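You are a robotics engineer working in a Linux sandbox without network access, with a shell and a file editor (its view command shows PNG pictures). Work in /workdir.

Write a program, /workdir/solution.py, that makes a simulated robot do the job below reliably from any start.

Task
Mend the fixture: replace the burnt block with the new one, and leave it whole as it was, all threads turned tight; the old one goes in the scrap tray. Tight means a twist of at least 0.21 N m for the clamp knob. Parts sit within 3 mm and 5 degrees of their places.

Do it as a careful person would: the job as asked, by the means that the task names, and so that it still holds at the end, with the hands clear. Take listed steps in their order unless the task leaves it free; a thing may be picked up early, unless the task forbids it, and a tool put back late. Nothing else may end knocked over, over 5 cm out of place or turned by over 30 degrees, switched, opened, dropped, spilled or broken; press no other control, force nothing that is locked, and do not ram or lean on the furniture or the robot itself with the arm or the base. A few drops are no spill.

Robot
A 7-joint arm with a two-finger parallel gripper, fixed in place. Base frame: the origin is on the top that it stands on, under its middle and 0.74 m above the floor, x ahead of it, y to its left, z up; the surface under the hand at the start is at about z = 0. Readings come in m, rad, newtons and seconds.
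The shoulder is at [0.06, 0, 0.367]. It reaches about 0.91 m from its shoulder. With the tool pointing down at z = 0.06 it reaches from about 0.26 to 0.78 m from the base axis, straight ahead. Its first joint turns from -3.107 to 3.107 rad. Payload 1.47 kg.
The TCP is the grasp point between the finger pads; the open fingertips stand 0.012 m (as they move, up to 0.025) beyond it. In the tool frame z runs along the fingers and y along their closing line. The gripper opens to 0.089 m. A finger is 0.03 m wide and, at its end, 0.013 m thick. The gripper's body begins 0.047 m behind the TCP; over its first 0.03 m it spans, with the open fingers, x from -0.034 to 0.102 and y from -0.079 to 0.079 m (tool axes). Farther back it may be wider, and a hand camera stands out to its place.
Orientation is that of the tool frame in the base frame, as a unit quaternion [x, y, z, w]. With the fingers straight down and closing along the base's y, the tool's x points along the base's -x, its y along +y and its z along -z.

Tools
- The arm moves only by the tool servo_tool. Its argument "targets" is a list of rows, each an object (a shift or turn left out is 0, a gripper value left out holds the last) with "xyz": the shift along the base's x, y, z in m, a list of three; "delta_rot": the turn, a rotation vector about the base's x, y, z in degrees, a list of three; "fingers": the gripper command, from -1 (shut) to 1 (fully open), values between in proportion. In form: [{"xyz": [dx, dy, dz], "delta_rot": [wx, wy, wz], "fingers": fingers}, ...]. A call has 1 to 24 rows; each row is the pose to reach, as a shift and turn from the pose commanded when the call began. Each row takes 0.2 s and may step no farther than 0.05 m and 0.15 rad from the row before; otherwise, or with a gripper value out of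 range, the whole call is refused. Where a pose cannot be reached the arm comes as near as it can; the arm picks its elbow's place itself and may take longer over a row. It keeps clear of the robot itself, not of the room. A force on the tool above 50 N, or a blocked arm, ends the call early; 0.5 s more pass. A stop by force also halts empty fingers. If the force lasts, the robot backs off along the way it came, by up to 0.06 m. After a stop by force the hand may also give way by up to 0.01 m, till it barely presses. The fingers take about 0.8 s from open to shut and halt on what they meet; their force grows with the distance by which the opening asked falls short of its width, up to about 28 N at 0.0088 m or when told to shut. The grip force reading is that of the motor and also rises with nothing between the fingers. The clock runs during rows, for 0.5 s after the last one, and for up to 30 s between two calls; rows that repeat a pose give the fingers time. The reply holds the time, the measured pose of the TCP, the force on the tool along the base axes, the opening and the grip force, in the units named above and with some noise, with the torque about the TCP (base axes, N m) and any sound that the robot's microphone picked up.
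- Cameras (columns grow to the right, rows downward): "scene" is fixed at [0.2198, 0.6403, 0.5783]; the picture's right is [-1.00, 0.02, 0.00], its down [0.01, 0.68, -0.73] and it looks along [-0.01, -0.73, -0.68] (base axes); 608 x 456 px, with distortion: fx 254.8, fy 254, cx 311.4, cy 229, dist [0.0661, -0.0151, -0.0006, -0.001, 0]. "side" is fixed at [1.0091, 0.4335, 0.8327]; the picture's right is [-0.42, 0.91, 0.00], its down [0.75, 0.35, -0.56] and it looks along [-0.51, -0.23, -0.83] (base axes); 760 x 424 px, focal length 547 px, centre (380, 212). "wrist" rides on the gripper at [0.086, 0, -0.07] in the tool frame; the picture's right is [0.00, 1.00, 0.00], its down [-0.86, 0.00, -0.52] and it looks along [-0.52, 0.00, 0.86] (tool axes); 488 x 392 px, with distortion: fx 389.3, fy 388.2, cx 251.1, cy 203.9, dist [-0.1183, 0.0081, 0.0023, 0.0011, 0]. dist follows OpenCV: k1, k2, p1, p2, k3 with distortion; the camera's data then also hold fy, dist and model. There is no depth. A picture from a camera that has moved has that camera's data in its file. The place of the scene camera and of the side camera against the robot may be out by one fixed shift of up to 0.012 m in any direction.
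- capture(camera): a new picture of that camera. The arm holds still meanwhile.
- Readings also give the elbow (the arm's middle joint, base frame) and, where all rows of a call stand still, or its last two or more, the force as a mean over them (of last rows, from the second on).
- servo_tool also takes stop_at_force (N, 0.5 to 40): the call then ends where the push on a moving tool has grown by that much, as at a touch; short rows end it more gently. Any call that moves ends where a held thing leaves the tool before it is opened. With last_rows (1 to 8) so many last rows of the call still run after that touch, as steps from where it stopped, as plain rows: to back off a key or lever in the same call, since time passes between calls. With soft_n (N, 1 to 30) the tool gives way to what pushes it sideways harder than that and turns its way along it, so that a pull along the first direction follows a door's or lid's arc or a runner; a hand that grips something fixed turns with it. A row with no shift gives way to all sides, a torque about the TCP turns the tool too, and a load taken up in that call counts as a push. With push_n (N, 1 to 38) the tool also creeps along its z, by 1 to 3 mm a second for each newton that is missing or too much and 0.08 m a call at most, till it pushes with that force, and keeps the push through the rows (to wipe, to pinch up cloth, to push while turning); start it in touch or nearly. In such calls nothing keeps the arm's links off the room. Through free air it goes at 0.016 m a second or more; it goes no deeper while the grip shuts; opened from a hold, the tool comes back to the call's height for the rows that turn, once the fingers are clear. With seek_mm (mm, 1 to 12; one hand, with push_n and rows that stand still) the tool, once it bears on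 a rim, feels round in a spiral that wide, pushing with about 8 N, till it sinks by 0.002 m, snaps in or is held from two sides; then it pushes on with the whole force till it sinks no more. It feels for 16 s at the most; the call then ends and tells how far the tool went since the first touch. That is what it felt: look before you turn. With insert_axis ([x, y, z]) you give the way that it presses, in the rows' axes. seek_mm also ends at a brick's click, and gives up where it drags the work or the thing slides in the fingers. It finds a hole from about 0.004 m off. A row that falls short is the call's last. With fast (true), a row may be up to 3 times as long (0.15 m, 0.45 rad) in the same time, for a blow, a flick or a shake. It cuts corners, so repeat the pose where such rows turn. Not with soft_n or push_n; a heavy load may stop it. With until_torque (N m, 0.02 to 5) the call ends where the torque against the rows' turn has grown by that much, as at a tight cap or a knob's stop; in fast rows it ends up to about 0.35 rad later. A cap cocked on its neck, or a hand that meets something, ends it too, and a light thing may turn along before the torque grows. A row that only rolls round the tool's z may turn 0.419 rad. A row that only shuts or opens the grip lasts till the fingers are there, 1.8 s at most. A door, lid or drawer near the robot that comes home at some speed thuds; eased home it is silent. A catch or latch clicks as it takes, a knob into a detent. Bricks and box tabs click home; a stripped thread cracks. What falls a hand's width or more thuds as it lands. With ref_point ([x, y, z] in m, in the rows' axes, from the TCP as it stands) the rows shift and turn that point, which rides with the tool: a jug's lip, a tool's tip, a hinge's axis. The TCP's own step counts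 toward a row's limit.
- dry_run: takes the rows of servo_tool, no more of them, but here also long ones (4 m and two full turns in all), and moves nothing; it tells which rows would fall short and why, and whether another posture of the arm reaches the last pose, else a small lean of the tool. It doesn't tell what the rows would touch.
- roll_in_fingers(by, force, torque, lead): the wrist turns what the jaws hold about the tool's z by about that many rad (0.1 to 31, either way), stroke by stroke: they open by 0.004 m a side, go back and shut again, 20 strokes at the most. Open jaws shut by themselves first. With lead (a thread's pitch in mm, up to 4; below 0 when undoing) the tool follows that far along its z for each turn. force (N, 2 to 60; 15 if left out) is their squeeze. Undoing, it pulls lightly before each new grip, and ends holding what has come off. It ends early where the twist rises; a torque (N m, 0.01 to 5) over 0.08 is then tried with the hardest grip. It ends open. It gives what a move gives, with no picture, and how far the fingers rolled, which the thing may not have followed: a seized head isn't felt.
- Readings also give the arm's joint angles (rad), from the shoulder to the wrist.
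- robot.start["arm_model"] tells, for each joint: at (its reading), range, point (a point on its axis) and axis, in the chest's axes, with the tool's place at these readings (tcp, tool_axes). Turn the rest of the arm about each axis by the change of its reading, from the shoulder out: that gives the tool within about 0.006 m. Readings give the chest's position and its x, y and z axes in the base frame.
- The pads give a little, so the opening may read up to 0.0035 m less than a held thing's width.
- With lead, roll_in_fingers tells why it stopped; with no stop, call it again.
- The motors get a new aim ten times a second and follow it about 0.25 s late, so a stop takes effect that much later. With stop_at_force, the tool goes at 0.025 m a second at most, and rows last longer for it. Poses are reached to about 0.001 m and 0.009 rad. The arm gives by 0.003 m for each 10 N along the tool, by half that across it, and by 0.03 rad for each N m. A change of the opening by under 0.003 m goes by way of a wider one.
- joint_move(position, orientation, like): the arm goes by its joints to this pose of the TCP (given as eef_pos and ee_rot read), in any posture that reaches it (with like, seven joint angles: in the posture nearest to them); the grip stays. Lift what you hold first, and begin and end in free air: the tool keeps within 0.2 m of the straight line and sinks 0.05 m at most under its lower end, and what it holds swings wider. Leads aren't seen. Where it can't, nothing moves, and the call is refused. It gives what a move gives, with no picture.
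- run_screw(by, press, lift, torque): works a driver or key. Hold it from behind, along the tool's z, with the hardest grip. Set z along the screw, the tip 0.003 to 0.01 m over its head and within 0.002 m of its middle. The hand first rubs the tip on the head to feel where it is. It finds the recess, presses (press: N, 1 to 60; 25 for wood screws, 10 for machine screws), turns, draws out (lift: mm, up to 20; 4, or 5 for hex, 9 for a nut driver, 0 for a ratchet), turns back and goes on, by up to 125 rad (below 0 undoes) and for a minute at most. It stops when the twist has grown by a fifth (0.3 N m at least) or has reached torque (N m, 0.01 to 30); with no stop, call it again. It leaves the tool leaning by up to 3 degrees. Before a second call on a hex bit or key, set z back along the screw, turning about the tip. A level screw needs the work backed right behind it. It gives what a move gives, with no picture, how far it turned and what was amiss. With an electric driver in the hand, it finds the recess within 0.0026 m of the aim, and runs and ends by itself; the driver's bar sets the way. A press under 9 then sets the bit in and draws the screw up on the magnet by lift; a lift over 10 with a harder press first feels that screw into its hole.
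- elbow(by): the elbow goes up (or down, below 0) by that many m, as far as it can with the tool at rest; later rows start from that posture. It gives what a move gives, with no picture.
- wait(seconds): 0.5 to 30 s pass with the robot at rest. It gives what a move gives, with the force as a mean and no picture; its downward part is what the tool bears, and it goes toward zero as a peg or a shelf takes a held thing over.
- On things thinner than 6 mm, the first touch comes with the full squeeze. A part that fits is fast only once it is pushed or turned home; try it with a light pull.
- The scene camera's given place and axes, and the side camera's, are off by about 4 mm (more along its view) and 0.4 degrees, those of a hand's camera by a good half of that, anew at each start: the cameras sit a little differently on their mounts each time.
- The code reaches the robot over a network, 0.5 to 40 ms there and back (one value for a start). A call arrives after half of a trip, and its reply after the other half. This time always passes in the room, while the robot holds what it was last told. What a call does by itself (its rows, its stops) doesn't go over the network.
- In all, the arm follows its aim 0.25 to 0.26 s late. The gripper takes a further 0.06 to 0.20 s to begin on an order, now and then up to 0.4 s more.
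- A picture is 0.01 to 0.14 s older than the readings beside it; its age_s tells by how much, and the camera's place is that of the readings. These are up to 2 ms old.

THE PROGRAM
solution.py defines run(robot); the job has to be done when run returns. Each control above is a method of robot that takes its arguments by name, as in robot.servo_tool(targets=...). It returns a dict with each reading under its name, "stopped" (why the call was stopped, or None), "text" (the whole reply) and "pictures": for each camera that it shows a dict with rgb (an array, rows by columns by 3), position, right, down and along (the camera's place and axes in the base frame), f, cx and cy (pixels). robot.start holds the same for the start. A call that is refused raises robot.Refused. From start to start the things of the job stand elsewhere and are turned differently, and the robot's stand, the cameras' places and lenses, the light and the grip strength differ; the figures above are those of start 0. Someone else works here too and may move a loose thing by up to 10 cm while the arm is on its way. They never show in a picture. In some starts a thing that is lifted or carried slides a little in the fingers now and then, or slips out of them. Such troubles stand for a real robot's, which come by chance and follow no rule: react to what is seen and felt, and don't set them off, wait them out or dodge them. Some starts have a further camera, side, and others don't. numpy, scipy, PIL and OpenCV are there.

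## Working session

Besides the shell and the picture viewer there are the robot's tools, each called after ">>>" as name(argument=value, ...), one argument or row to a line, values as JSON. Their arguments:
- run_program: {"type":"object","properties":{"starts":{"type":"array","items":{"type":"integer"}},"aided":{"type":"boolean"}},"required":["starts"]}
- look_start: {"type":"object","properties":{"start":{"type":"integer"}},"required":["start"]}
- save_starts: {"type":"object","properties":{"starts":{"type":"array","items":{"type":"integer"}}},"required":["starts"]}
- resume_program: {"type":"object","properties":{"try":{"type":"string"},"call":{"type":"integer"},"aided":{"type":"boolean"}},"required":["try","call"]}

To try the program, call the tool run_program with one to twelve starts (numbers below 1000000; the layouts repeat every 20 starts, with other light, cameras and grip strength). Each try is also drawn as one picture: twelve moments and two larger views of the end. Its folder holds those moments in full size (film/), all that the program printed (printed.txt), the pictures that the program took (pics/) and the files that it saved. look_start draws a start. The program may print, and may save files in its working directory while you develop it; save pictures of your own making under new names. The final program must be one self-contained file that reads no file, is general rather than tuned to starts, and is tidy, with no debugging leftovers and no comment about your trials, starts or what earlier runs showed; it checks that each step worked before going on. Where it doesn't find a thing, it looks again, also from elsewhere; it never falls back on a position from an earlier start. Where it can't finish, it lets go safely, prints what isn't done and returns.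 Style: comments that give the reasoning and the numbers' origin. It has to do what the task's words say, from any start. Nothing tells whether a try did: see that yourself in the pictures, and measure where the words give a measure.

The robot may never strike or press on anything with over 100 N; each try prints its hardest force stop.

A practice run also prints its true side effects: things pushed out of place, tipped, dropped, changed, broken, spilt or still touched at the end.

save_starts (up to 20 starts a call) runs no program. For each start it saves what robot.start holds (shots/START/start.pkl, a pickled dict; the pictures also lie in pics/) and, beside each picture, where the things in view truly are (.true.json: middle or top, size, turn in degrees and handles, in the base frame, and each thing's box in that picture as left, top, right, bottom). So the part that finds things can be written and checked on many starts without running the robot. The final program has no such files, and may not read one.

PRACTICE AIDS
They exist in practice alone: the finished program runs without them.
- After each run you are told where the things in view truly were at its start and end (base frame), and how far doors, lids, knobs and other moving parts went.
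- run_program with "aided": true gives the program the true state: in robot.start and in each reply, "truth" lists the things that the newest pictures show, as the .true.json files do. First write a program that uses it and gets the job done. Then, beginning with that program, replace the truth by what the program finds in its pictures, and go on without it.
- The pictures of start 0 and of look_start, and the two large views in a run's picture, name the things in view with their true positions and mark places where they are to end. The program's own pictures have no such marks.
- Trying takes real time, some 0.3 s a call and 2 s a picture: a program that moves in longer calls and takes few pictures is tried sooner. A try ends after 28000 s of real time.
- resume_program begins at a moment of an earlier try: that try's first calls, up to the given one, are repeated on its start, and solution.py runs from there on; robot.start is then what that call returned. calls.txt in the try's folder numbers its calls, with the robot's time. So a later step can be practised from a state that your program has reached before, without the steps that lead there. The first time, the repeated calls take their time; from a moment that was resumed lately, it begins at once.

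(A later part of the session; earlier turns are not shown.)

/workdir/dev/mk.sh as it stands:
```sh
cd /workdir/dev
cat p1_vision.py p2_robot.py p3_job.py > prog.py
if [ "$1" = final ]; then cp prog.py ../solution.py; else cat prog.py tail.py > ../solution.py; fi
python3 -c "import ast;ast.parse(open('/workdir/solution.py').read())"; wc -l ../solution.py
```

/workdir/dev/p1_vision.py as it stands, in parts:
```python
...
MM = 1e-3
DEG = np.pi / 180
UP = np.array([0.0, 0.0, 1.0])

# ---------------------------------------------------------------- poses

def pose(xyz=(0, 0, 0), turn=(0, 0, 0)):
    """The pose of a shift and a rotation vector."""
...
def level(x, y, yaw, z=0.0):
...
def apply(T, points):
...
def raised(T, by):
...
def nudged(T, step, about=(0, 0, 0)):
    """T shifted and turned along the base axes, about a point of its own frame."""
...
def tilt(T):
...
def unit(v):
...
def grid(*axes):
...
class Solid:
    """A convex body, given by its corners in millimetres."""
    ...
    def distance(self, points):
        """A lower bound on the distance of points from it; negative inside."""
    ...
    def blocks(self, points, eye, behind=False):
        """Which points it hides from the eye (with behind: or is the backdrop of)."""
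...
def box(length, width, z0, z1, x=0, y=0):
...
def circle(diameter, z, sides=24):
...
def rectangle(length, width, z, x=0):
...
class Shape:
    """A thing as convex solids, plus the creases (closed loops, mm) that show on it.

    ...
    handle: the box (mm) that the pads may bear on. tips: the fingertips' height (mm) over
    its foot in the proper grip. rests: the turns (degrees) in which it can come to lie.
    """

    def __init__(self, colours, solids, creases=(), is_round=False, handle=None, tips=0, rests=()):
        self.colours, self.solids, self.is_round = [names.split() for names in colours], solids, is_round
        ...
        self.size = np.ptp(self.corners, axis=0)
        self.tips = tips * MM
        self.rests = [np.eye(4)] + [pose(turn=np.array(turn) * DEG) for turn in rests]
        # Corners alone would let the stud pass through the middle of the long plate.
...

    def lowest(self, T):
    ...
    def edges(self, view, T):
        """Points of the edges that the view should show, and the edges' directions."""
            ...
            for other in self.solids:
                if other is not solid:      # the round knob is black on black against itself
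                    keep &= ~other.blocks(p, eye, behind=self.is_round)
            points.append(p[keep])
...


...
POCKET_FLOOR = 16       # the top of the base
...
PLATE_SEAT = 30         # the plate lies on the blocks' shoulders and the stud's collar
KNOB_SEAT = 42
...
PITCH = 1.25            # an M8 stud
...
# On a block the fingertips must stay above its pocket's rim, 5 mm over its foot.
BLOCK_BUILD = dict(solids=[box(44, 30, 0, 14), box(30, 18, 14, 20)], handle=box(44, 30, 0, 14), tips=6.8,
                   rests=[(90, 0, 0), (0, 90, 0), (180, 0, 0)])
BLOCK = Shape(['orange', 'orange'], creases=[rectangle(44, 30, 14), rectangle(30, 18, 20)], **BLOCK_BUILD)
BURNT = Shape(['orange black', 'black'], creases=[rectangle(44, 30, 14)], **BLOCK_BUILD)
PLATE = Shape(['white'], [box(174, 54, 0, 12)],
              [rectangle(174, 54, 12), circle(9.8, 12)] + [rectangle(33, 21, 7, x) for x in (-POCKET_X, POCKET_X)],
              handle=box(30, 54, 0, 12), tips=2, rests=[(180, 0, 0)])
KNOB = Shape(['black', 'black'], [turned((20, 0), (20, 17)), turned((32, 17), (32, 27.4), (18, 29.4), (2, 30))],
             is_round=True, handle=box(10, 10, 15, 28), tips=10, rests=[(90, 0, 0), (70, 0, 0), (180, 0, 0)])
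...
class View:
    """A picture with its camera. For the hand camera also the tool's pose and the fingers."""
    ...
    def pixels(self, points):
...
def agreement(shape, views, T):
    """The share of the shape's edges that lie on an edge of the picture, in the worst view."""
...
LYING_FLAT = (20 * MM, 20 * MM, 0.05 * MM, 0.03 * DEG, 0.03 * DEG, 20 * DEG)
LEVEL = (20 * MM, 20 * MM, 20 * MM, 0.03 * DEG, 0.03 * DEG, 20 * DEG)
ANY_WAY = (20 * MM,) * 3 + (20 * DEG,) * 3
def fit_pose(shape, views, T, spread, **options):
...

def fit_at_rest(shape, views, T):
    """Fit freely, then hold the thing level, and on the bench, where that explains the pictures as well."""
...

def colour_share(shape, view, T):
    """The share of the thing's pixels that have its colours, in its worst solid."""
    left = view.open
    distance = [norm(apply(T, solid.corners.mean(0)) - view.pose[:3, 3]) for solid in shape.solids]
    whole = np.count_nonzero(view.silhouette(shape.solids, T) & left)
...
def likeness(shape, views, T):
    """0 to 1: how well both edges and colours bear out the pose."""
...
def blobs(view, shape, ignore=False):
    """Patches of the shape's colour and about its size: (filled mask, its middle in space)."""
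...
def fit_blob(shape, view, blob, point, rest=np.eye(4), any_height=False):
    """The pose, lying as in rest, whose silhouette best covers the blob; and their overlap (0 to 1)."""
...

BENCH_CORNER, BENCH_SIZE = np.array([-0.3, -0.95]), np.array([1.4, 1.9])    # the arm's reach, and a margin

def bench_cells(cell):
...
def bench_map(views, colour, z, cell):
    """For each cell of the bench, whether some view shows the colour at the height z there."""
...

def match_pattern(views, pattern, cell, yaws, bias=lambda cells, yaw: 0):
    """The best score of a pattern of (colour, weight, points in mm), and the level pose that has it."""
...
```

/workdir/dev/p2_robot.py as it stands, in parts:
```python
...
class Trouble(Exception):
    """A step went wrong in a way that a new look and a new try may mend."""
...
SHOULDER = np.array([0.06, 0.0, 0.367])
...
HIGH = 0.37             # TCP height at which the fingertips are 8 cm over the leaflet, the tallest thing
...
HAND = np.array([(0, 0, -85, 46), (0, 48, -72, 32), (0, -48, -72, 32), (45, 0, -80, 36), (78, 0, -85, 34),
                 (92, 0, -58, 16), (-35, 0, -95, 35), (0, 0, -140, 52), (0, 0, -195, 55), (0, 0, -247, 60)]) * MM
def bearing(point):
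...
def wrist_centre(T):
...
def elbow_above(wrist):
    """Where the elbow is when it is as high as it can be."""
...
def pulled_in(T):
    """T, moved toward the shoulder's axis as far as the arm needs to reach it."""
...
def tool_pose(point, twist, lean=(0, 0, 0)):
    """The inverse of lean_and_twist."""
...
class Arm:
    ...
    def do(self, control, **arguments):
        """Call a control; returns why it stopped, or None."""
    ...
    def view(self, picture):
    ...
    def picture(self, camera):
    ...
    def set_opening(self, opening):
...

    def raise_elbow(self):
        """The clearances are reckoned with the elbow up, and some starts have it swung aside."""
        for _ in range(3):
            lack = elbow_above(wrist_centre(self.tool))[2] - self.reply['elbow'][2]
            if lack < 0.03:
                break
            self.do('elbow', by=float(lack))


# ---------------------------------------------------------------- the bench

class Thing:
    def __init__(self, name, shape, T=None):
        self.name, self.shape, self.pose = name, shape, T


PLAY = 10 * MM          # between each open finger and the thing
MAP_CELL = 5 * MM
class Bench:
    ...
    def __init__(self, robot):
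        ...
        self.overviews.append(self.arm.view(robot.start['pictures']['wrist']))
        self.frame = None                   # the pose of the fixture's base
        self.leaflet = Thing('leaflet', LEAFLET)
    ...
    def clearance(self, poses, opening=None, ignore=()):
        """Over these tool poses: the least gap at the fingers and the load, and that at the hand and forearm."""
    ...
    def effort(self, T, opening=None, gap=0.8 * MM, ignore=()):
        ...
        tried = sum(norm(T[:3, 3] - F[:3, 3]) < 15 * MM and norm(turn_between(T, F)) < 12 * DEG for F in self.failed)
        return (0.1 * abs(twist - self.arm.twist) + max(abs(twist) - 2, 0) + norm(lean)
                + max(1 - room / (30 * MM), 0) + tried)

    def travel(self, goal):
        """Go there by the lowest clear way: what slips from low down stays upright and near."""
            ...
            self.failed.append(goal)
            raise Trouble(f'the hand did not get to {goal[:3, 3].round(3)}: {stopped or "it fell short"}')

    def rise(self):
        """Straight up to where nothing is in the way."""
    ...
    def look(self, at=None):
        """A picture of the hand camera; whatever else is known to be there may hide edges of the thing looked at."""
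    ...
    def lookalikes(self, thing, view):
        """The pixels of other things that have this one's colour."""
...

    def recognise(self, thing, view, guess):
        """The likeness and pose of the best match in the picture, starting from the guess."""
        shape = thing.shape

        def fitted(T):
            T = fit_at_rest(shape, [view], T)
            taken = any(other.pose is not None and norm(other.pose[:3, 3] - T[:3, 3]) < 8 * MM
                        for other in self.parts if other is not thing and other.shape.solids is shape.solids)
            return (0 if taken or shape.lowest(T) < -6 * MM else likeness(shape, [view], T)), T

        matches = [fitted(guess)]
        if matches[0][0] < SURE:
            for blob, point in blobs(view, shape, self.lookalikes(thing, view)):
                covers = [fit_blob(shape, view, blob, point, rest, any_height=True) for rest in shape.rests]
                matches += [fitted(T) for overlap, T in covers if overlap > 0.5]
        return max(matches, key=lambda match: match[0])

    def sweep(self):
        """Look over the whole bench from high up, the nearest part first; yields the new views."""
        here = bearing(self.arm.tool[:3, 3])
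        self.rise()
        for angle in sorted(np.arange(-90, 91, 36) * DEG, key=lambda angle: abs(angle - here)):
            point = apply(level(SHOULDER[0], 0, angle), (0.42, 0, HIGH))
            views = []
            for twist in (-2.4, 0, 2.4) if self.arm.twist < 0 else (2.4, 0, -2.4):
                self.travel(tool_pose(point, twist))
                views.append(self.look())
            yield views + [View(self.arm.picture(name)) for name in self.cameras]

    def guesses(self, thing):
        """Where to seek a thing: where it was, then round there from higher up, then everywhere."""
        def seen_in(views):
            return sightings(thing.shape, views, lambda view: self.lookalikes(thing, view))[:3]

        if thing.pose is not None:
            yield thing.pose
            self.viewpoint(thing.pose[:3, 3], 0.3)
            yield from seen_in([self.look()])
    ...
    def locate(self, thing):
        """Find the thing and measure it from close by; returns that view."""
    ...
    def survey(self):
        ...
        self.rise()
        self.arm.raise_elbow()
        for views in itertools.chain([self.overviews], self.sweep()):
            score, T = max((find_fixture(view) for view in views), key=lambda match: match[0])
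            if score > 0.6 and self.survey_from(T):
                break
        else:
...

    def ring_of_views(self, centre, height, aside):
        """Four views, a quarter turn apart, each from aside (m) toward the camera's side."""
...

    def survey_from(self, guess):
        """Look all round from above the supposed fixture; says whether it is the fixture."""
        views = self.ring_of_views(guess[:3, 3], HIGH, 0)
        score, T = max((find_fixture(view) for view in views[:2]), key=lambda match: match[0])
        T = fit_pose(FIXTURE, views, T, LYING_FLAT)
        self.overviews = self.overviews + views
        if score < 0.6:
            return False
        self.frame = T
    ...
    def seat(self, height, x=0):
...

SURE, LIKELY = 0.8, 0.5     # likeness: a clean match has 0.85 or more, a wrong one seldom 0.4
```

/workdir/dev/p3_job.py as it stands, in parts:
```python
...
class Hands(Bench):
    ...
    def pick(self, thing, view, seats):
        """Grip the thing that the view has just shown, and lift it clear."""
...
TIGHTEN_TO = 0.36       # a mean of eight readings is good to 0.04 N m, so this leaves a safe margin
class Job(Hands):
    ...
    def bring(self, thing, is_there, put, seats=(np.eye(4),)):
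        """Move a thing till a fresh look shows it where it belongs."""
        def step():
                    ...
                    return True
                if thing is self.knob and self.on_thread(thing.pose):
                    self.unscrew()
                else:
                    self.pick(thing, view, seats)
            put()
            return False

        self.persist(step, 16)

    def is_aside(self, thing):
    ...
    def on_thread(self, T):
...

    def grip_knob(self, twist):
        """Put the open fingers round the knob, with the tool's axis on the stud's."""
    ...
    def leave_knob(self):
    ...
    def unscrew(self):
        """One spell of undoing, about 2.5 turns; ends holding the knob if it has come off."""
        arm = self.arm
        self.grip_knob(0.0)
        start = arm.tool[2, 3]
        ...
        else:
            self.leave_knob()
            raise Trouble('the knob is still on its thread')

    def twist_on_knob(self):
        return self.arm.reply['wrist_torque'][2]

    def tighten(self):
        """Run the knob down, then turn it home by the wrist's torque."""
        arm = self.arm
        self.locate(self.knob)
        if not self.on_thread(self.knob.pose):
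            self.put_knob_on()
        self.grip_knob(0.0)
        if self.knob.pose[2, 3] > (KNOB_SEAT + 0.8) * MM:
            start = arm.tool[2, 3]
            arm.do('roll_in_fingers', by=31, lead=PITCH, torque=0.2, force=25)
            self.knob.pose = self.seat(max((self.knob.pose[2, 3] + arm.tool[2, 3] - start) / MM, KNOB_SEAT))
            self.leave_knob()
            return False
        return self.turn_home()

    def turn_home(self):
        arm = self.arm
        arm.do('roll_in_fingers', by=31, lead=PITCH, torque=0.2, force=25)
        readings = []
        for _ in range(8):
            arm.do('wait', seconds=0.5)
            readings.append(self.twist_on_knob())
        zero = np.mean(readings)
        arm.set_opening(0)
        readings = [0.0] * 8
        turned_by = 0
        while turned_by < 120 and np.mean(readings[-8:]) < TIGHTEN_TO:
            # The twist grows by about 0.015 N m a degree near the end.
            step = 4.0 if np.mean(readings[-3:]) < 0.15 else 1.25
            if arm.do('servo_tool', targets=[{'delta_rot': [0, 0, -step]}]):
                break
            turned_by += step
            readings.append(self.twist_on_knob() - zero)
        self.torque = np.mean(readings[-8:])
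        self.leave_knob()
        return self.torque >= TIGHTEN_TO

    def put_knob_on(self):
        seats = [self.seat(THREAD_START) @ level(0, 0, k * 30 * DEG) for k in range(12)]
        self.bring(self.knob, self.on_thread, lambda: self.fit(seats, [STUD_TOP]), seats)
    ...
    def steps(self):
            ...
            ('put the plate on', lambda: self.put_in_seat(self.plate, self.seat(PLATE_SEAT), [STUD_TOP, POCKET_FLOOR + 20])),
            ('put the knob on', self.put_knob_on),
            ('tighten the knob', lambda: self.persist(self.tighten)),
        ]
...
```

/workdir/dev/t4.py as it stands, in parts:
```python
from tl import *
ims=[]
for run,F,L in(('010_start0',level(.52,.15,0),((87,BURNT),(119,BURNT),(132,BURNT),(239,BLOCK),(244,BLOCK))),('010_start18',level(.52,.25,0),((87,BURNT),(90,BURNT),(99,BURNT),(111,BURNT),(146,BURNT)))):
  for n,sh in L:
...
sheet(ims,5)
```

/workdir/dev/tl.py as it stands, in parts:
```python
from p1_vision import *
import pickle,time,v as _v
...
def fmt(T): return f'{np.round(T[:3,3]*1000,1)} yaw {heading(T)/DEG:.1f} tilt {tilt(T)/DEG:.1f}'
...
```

View /tmp/a.png

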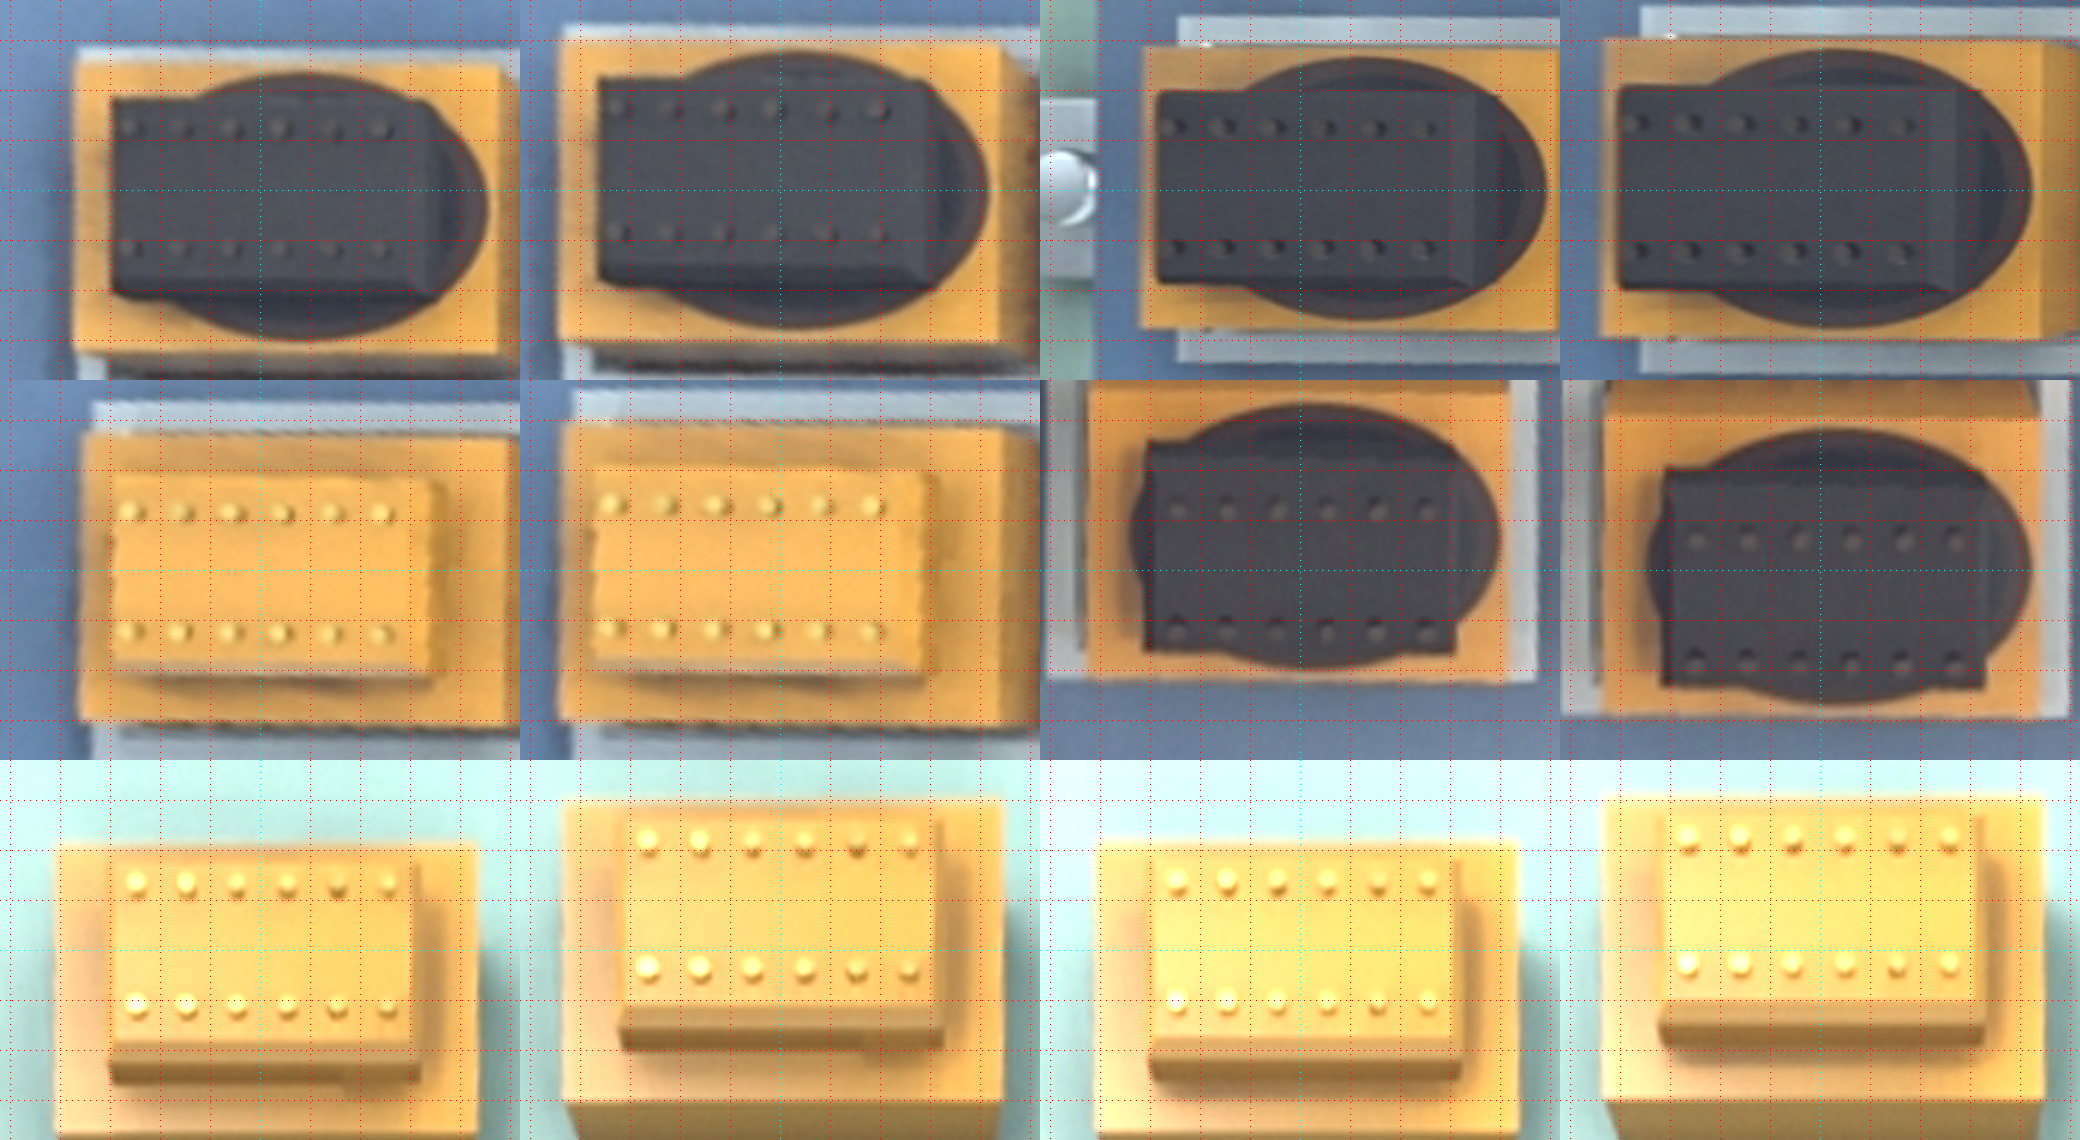

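```bash
cd /workdir/dev; cat > ed.py <<'E'
def sub(f,old,new):
    s=open(f).read(); assert s.count(old)==1,(f,s.count(old),old[:60]); open(f,'w').write(s.replace(old,new))
def cut(f,a,b,new):
    s=open(f).read(); assert s.count(a)==1,(f,s.count(a),a); i=s.index(a); j=s.index(b,i+1) if b else len(s); open(f,'w').write(s[:i]+new+s[j:])
P1,P2,P3='p1_vision.py','p2_robot.py','p3_job.py'
E
python3 - <<'E'
from ed import *
sub(P1,'''                if other is not solid:      # the round knob is black on black against itself
                    keep &= ~other.blocks(p, eye, behind=self.is_round)''','''                if other is not solid:      # a part's outline hardly shows against the part itself
                    keep &= ~other.blocks(p, eye, behind=bool(self.colours))''')
cut(P1,"BLOCK_BUILD = ","PLATE = ",'''BLOCK_BUILD = dict(
    solids=[box(44, 30, 0, 14), Solid(np.vstack([rectangle(32, 20, 14), rectangle(32, 20, 18.5), rectangle(29, 17, 20)]))],
    creases=[rectangle(44, 30, z) for z in (0, 14)] + [rectangle(14, 30, x, 7)[:, ::-1] for x in (-22, 22)],
    handle=box(44, 30, 0, 14), tips=6.8, rests=[(90, 0, 0), (0, 90, 0), (180, 0, 0)])
BLOCK = Shape(['orange', 'orange'], **BLOCK_BUILD)
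BURNT = Shape(['orange black', 'black'], **BLOCK_BUILD)
PINS = grid(np.linspace(-12.5, 12.5, 6), (-6, 6), (20.3,)) * MM     # on top of a block
''')
cut(P1,"def fit_at_rest(","def colour_share",'''def levelled(shape, T):
    """T, tipped by the least angle that makes one of its axes plumb."""
    axes = np.vstack([T[:3, :3].T, -T[:3, :3].T])
    up = axes[axes[:, 2].argmax()]
    return nudged(T, np.r_[0, 0, 0, unit(np.cross(up, UP)) * np.arccos(min(up[2], 1))], shape.middle)


def fit_at_rest(shape, views, T):
    """The plainest pose that explains the pictures: flat on a known floor, else level, else anyhow."""
    free = fit_pose(shape, views, T, ANY_WAY)
    needed = agreement(shape, views, free) - 0.08
    for start in (T, free):
        flat = fit_pose(shape, views, levelled(shape, start), LEVEL)
        trials = [fit_pose(shape, views, raised(flat, floor * MM - shape.lowest(flat)), LYING_FLAT, reaches=(4, 3, 2))
                  for floor in shape.floors if abs(floor * MM - shape.lowest(flat)) < 4 * MM]
        for trial in trials + [flat]:
            if agreement(shape, views, trial) >= needed:
                return trial
    return free


def pin_contrast(view, T):
    """Grey levels by which the mean picture of a block's twelve pins differs from a plain face."""
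    patch = grid(*[np.linspace(-1.8, 1.8, 9) * MM] * 2, (0,))
    uv = view.pixels(apply(T, PINS[:, None] + patch)).astype('f')
    mean = cv2.remap(view.rgb.astype('f').mean(2), uv, None, cv2.INTER_LINEAR).mean(0)
    slope = np.c_[patch[:, :2], np.ones(len(patch))]
    return np.ptp(mean - slope @ np.linalg.lstsq(slope, mean, rcond=None)[0])


''')
sub(P1,"handle=None, tips=0, rests=()):","handle=None, tips=0, rests=(), floors=(0,)):")
sub(P1,"        self.tips = tips * MM\n","        self.tips, self.floors = tips * MM, floors\n")
sub(P1,"in which it can come to lie.\n","in which it can come to lie.\n    floors: the heights (mm) at which it is expected to.\n")
sub(P1,"rests=[(90, 0, 0), (0, 90, 0), (180, 0, 0)])","rests=[(90, 0, 0), (0, 90, 0), (180, 0, 0)], floors=(0, POCKET_FLOOR))")
sub(P1,"tips=2, rests=[(180, 0, 0)])","tips=2, rests=[(180, 0, 0)], floors=(0, PLATE_SEAT))")
sub(P1,"distance = [norm(apply(T, solid.corners.mean(0)) - view.pose[:3, 3]) for solid in shape.solids]","eye = apply(inv(T), view.pose[:3, 3])\n    distance = [abs(solid.corners[:, 2].mean() - eye[2]) for solid in shape.solids]     # they are stacked along z")
sub(P1,"np.array([-0.3, -0.95]), np.array([1.4, 1.9])","np.array([-0.45, -0.95]), np.array([1.55, 1.9])")
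sub(P1,"def match_pattern(",'''def bench_outline(views):
    """The mat's hull, as a tall solid: walls stand only beyond it."""
    cell = 10 * MM
    mat = cv2.erode(bench_map(views, 'mat', 0, cell).astype(np.uint8), np.ones((5, 5), np.uint8))     # drops specks
    points = np.vstack([bench_cells(cell)[mat > 0] / MM, circle(400, 0)[:, :2]])    # the robot stands on it, too
    return Solid(np.vstack([np.insert(points, 2, z, axis=1) for z in (-3000, 3000)]))


def match_pattern(''')
# ---- robot
cut(P2,"    def raise_elbow(self):","# -------",'''    def raise_elbow(self):
        """Clearances are reckoned with the elbow up; swung aside, it could meet the leaflet or a wall."""
        for _ in range(3):
            lack = elbow_above(wrist_centre(self.tool))[2] - self.reply['elbow'][2]
            if lack < 0.02:
                break
            self.do('elbow', by=float(lack))

    def unwind(self):
        """With the upper arm plumb, joints 1 and 3 can be wound against each other till joint 1 has
        no travel left. Unwinding them there moves nothing else."""
        joints = self.reply['joint angles']
        like = [bearing(self.tool[:3, 3]), 0, 0, *joints[3:]]
        self.do('joint_move', position=self.reply['eef_pos'], orientation=self.reply['ee_rot'], like=like)


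''')
sub(P2,"        self.frame = None  ","        self.outline = bench_outline(self.overviews)\n        self.frame = None  ")
sub(P2,"        return (0.1 * abs(twist - self.arm.twist) + max(abs(twist) - 2, 0) + norm(lean)\n                + max(1 - room / (30 * MM), 0) + tried)",
"""        overhang = (self.outline.distance(apply(T, HAND[:, :3])) + HAND[:, 3]).max()
        return (0.1 * abs(twist - self.arm.twist) + max(abs(twist) - 2, 0) + norm(lean)
                + max(1 - room / (30 * MM), 0) + max(overhang / 0.1, 0) + tried)""")
sub(P2,"""            raise Trouble(f'the hand did not get to {goal[:3, 3].round(3)}: {stopped or "it fell short"}')
""","""            raise Trouble(f'the hand did not get to {goal[:3, 3].round(3)}: {stopped or "it fell short"}')
        arm.raise_elbow()
""")
cut(P2,"    def recognise(self","    def guesses(",'''    def recognise(self, thing, view, guess):
        """The likeness and pose of the best match in the picture, starting from the guess."""
        shape = thing.shape

        def fitted(T):
            T = fit_at_rest(shape, [view], T)
            taken = any(other.pose is not None and norm(other.pose[:3, 3] - T[:3, 3]) < 8 * MM
                        for other in self.parts if other is not thing and other.shape.solids is shape.solids)
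            score = 0 if taken or shape.lowest(T) < -6 * MM else likeness(shape, [view], T)
            if shape is BLOCK and tilt(T) < 45 * DEG and pin_contrast(view, T) < 6:    # its underside has the same outline
                score *= 0.7
            return score, T

        def plausible(match):
            """An underside has few edges and fits easily; things mostly stand upright, and on something."""
            score, T = match
            return score + 0.2 * (tilt(T) < 30 * DEG) + 0.1 * (np.abs(np.array(shape.floors) * MM - shape.lowest(T)).min() < MM)

        matches = [fitted(guess)]
        if matches[0][0] < SURE:
            for blob, point in blobs(view, shape, self.lookalikes(thing, view)):
                covers = [fit_blob(shape, view, blob, point, rest, any_height=True) for rest in shape.rests]
                matches += [fitted(T) for overlap, T in covers if overlap > 0.5]
        return max(matches, key=plausible)

    def over_bench(self, far):
        """The point high over the bench, that far from the shoulder's axis, that is farthest from its edges."""
        points = [apply(level(SHOULDER[0], 0, angle), (far, 0, HIGH)) for angle in np.arange(-110, 111, 5) * DEG]
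        return min(points, key=self.outline.distance)

    def sweep(self):
        """Look over the whole bench from high up; yields the new views from each place."""
        self.rise()
        for far in (0.45, 0.28, 0.62):
            yield self.ring_of_views(self.over_bench(far), HIGH) + [View(self.arm.picture(name)) for name in self.cameras]

''')
sub(P2,"""        self.arm.raise_elbow()
        for views in""","""        self.arm.raise_elbow()
        if abs(self.arm.reply['joint angles'][2]) > 0.8:
            self.travel(tool_pose(self.over_bench(0.41), np.clip(self.arm.twist, -2, 2)))    # the upper arm is plumb there
            self.arm.unwind()
        for views in""")
cut(P2,"    def ring_of_views(","    def survey_from",'''    def ring_of_views(self, centre, height, aside=0.0):
        """Four views, a quarter turn apart. aside (m) shifts them toward the camera's side, and to the
        left and right in turn: without that, a roll of the camera would pass for a turn of the thing."""
        views = []
        for k, twist in enumerate(np.array([-135, -45, 45, 135]) * DEG * (1 if self.arm.twist < 0 else -1)):
            T = pulled_in(tool_pose(np.r_[centre[:2], height], twist) @ pose((aside, aside * (-1) ** k, 0)))
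            while min(self.clearance([T])) < 15 * MM and T[2, 3] < HIGH:
                T = pulled_in(raised(T, 0.02))
            self.travel(T)
            views.append(self.look())
        return views

''')
sub(P2,"self.ring_of_views(guess[:3, 3], HIGH, 0)","self.ring_of_views(guess[:3, 3], HIGH)")
sub(P2,"        self.overviews = self.overviews + views\n","        self.overviews = self.overviews + views\n        self.outline = bench_outline(self.overviews)\n")
sub(P2,"SURE, LIKELY = 0.8, 0.5","SURE, LIKELY = 0.75, 0.5")
# ---- job
sub(P3,"""                if thing is self.knob and self.on_thread(thing.pose):
                    self.unscrew()
                else:
                    self.pick(thing, view, seats)
            put()
            return False
""","""                if thing is self.knob and self.on_thread(thing.pose):
                    self.unscrew()
                else:
                    self.pick(thing, view, seats)
            if self.held:
                put()
            return False
""")
sub(P3,"            self.leave_knob()\n            raise Trouble('the knob is still on its thread')\n","            self.leave_knob()\n")
cut(P3,"    def twist_on_knob","    def put_knob_on",'''    def tighten(self):
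        """One spell of doing the knob up; says whether it is now tight and down on the plate."""
        arm = self.arm
        self.put_knob_on()
        self.grip_knob()
        start = arm.tool[2, 3]
        stopped = arm.do('roll_in_fingers', by=31, lead=PITCH, torque=0.2, force=25)
        self.knob.pose = self.seat(max((self.knob.pose[2, 3] + arm.tool[2, 3] - start) / MM, KNOB_SEAT))
        self.leave_knob()
        if not stopped:
            return False
        self.locate(self.knob)
        if self.knob.pose[2, 3] > (KNOB_SEAT + 2.5) * MM:
            self.bring(self.knob, lambda T: self.is_aside(self.knob), self.park)
            raise Trouble('the knob jammed before it was down')
        return self.turn_home()

    def turn_home(self):
        """The roll's own stop acts on single readings, which chatter by 0.1 N m: go on by their mean."""
        arm = self.arm
        self.grip_knob(-1.0)
        idle = []
        for _ in range(8):
            arm.do('wait', seconds=0.5)
            idle.append(arm.reply['wrist_torque'][2])
        arm.set_opening(0)
        readings, turned_by = [0.0] * 8, 0
        while turned_by < 120 and np.mean(readings[-8:]) < TIGHTEN_TO:
            step = 3.0 if np.mean(readings[-3:]) < 0.15 else 1.25       # near the end a degree adds 0.015 N m
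            if arm.do('servo_tool', targets=[{'delta_rot': [0, 0, -step]}]):
                break
            turned_by += step
            readings.append(arm.reply['wrist_torque'][2] - np.mean(idle))
        self.torque = np.mean(readings[-8:])
        print('readings', np.round(np.mean(idle), 3), turned_by, np.round(readings[8:], 2).tolist())
        self.leave_knob()
        return self.torque >= TIGHTEN_TO

''')
sub(P3,"def grip_knob(self, twist):","def grip_knob(self, twist=0.0):")
sub(P3,"self.grip_knob(0.0)","self.grip_knob()")
sub(P3,"            ('put the knob on', self.put_knob_on),\n            ('tighten the knob',","            ('put the knob on and tighten it',")
E
bash mk.sh; sed -i 's/from p1_vision/from prog/' tl.py; cat >> t4.py <<'E'
C=pickle.load(open('/tmp/C.pkl','rb'))
for v,T in((R('010_start0',239),level(.468,.15,0,.016)),(R('010_start0',244),level(.468,.15,0,.016)),(W(2,12,c=C),level(.756,.249,-113*DEG))):
    T=fit_at_rest(BLOCK,[v],T); print(fmt(T),likeness(BLOCK,[v],T),pin_contrast(v,T),pin_contrast(v,T@pose((0,.003,0))))
E
python3 t4.py
```

```text
1554 ../solution.py
87 0.6875 [467.9 151.4  16. ] yaw -0.3 tilt 0.0
119 0.6692913385826772 [467.9 150.1  16. ] yaw -0.4 tilt 0.0
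132 0.592391304347826 [468.1 150.3  16. ] yaw -0.2 tilt 0.0
239 0.946236559139785 [468. 150.  16.] yaw -0.0 tilt 0.0
244 0.967741935483871 [467.7 150.   16. ] yaw -0.1 tilt 0.0
87 0.7936507936507936 [468.  249.9  16. ] yaw -0.1 tilt 0.0
90 0.8662420382165605 [467.6 249.7  16. ] yaw -0.2 tilt 0.0
99 0.7058823529411765 [468.2 248.3  19.1] yaw 0.1 tilt 0.0
111 0.7857142857142857 [468.1 250.4  16. ] yaw -0.6 tilt 0.0
146 0.7248322147651006 [468.2 249.5  16. ] yaw -0.6 tilt 0.0
[468.  149.8  16. ] yaw -0.9 tilt 0.0 0.9251700680272109 36.45868631998697 8.267083853262491
[467.7 149.8  16. ] yaw -0.9 tilt 0.0 0.9319727891156463 37.96498862372505 7.299497816297816
[ 7.562e+02  2.487e+02 -5.000e-01] yaw -112.9 tilt 0.0 0.9281045751633987 60.768189733999776 23.158830487286536
```

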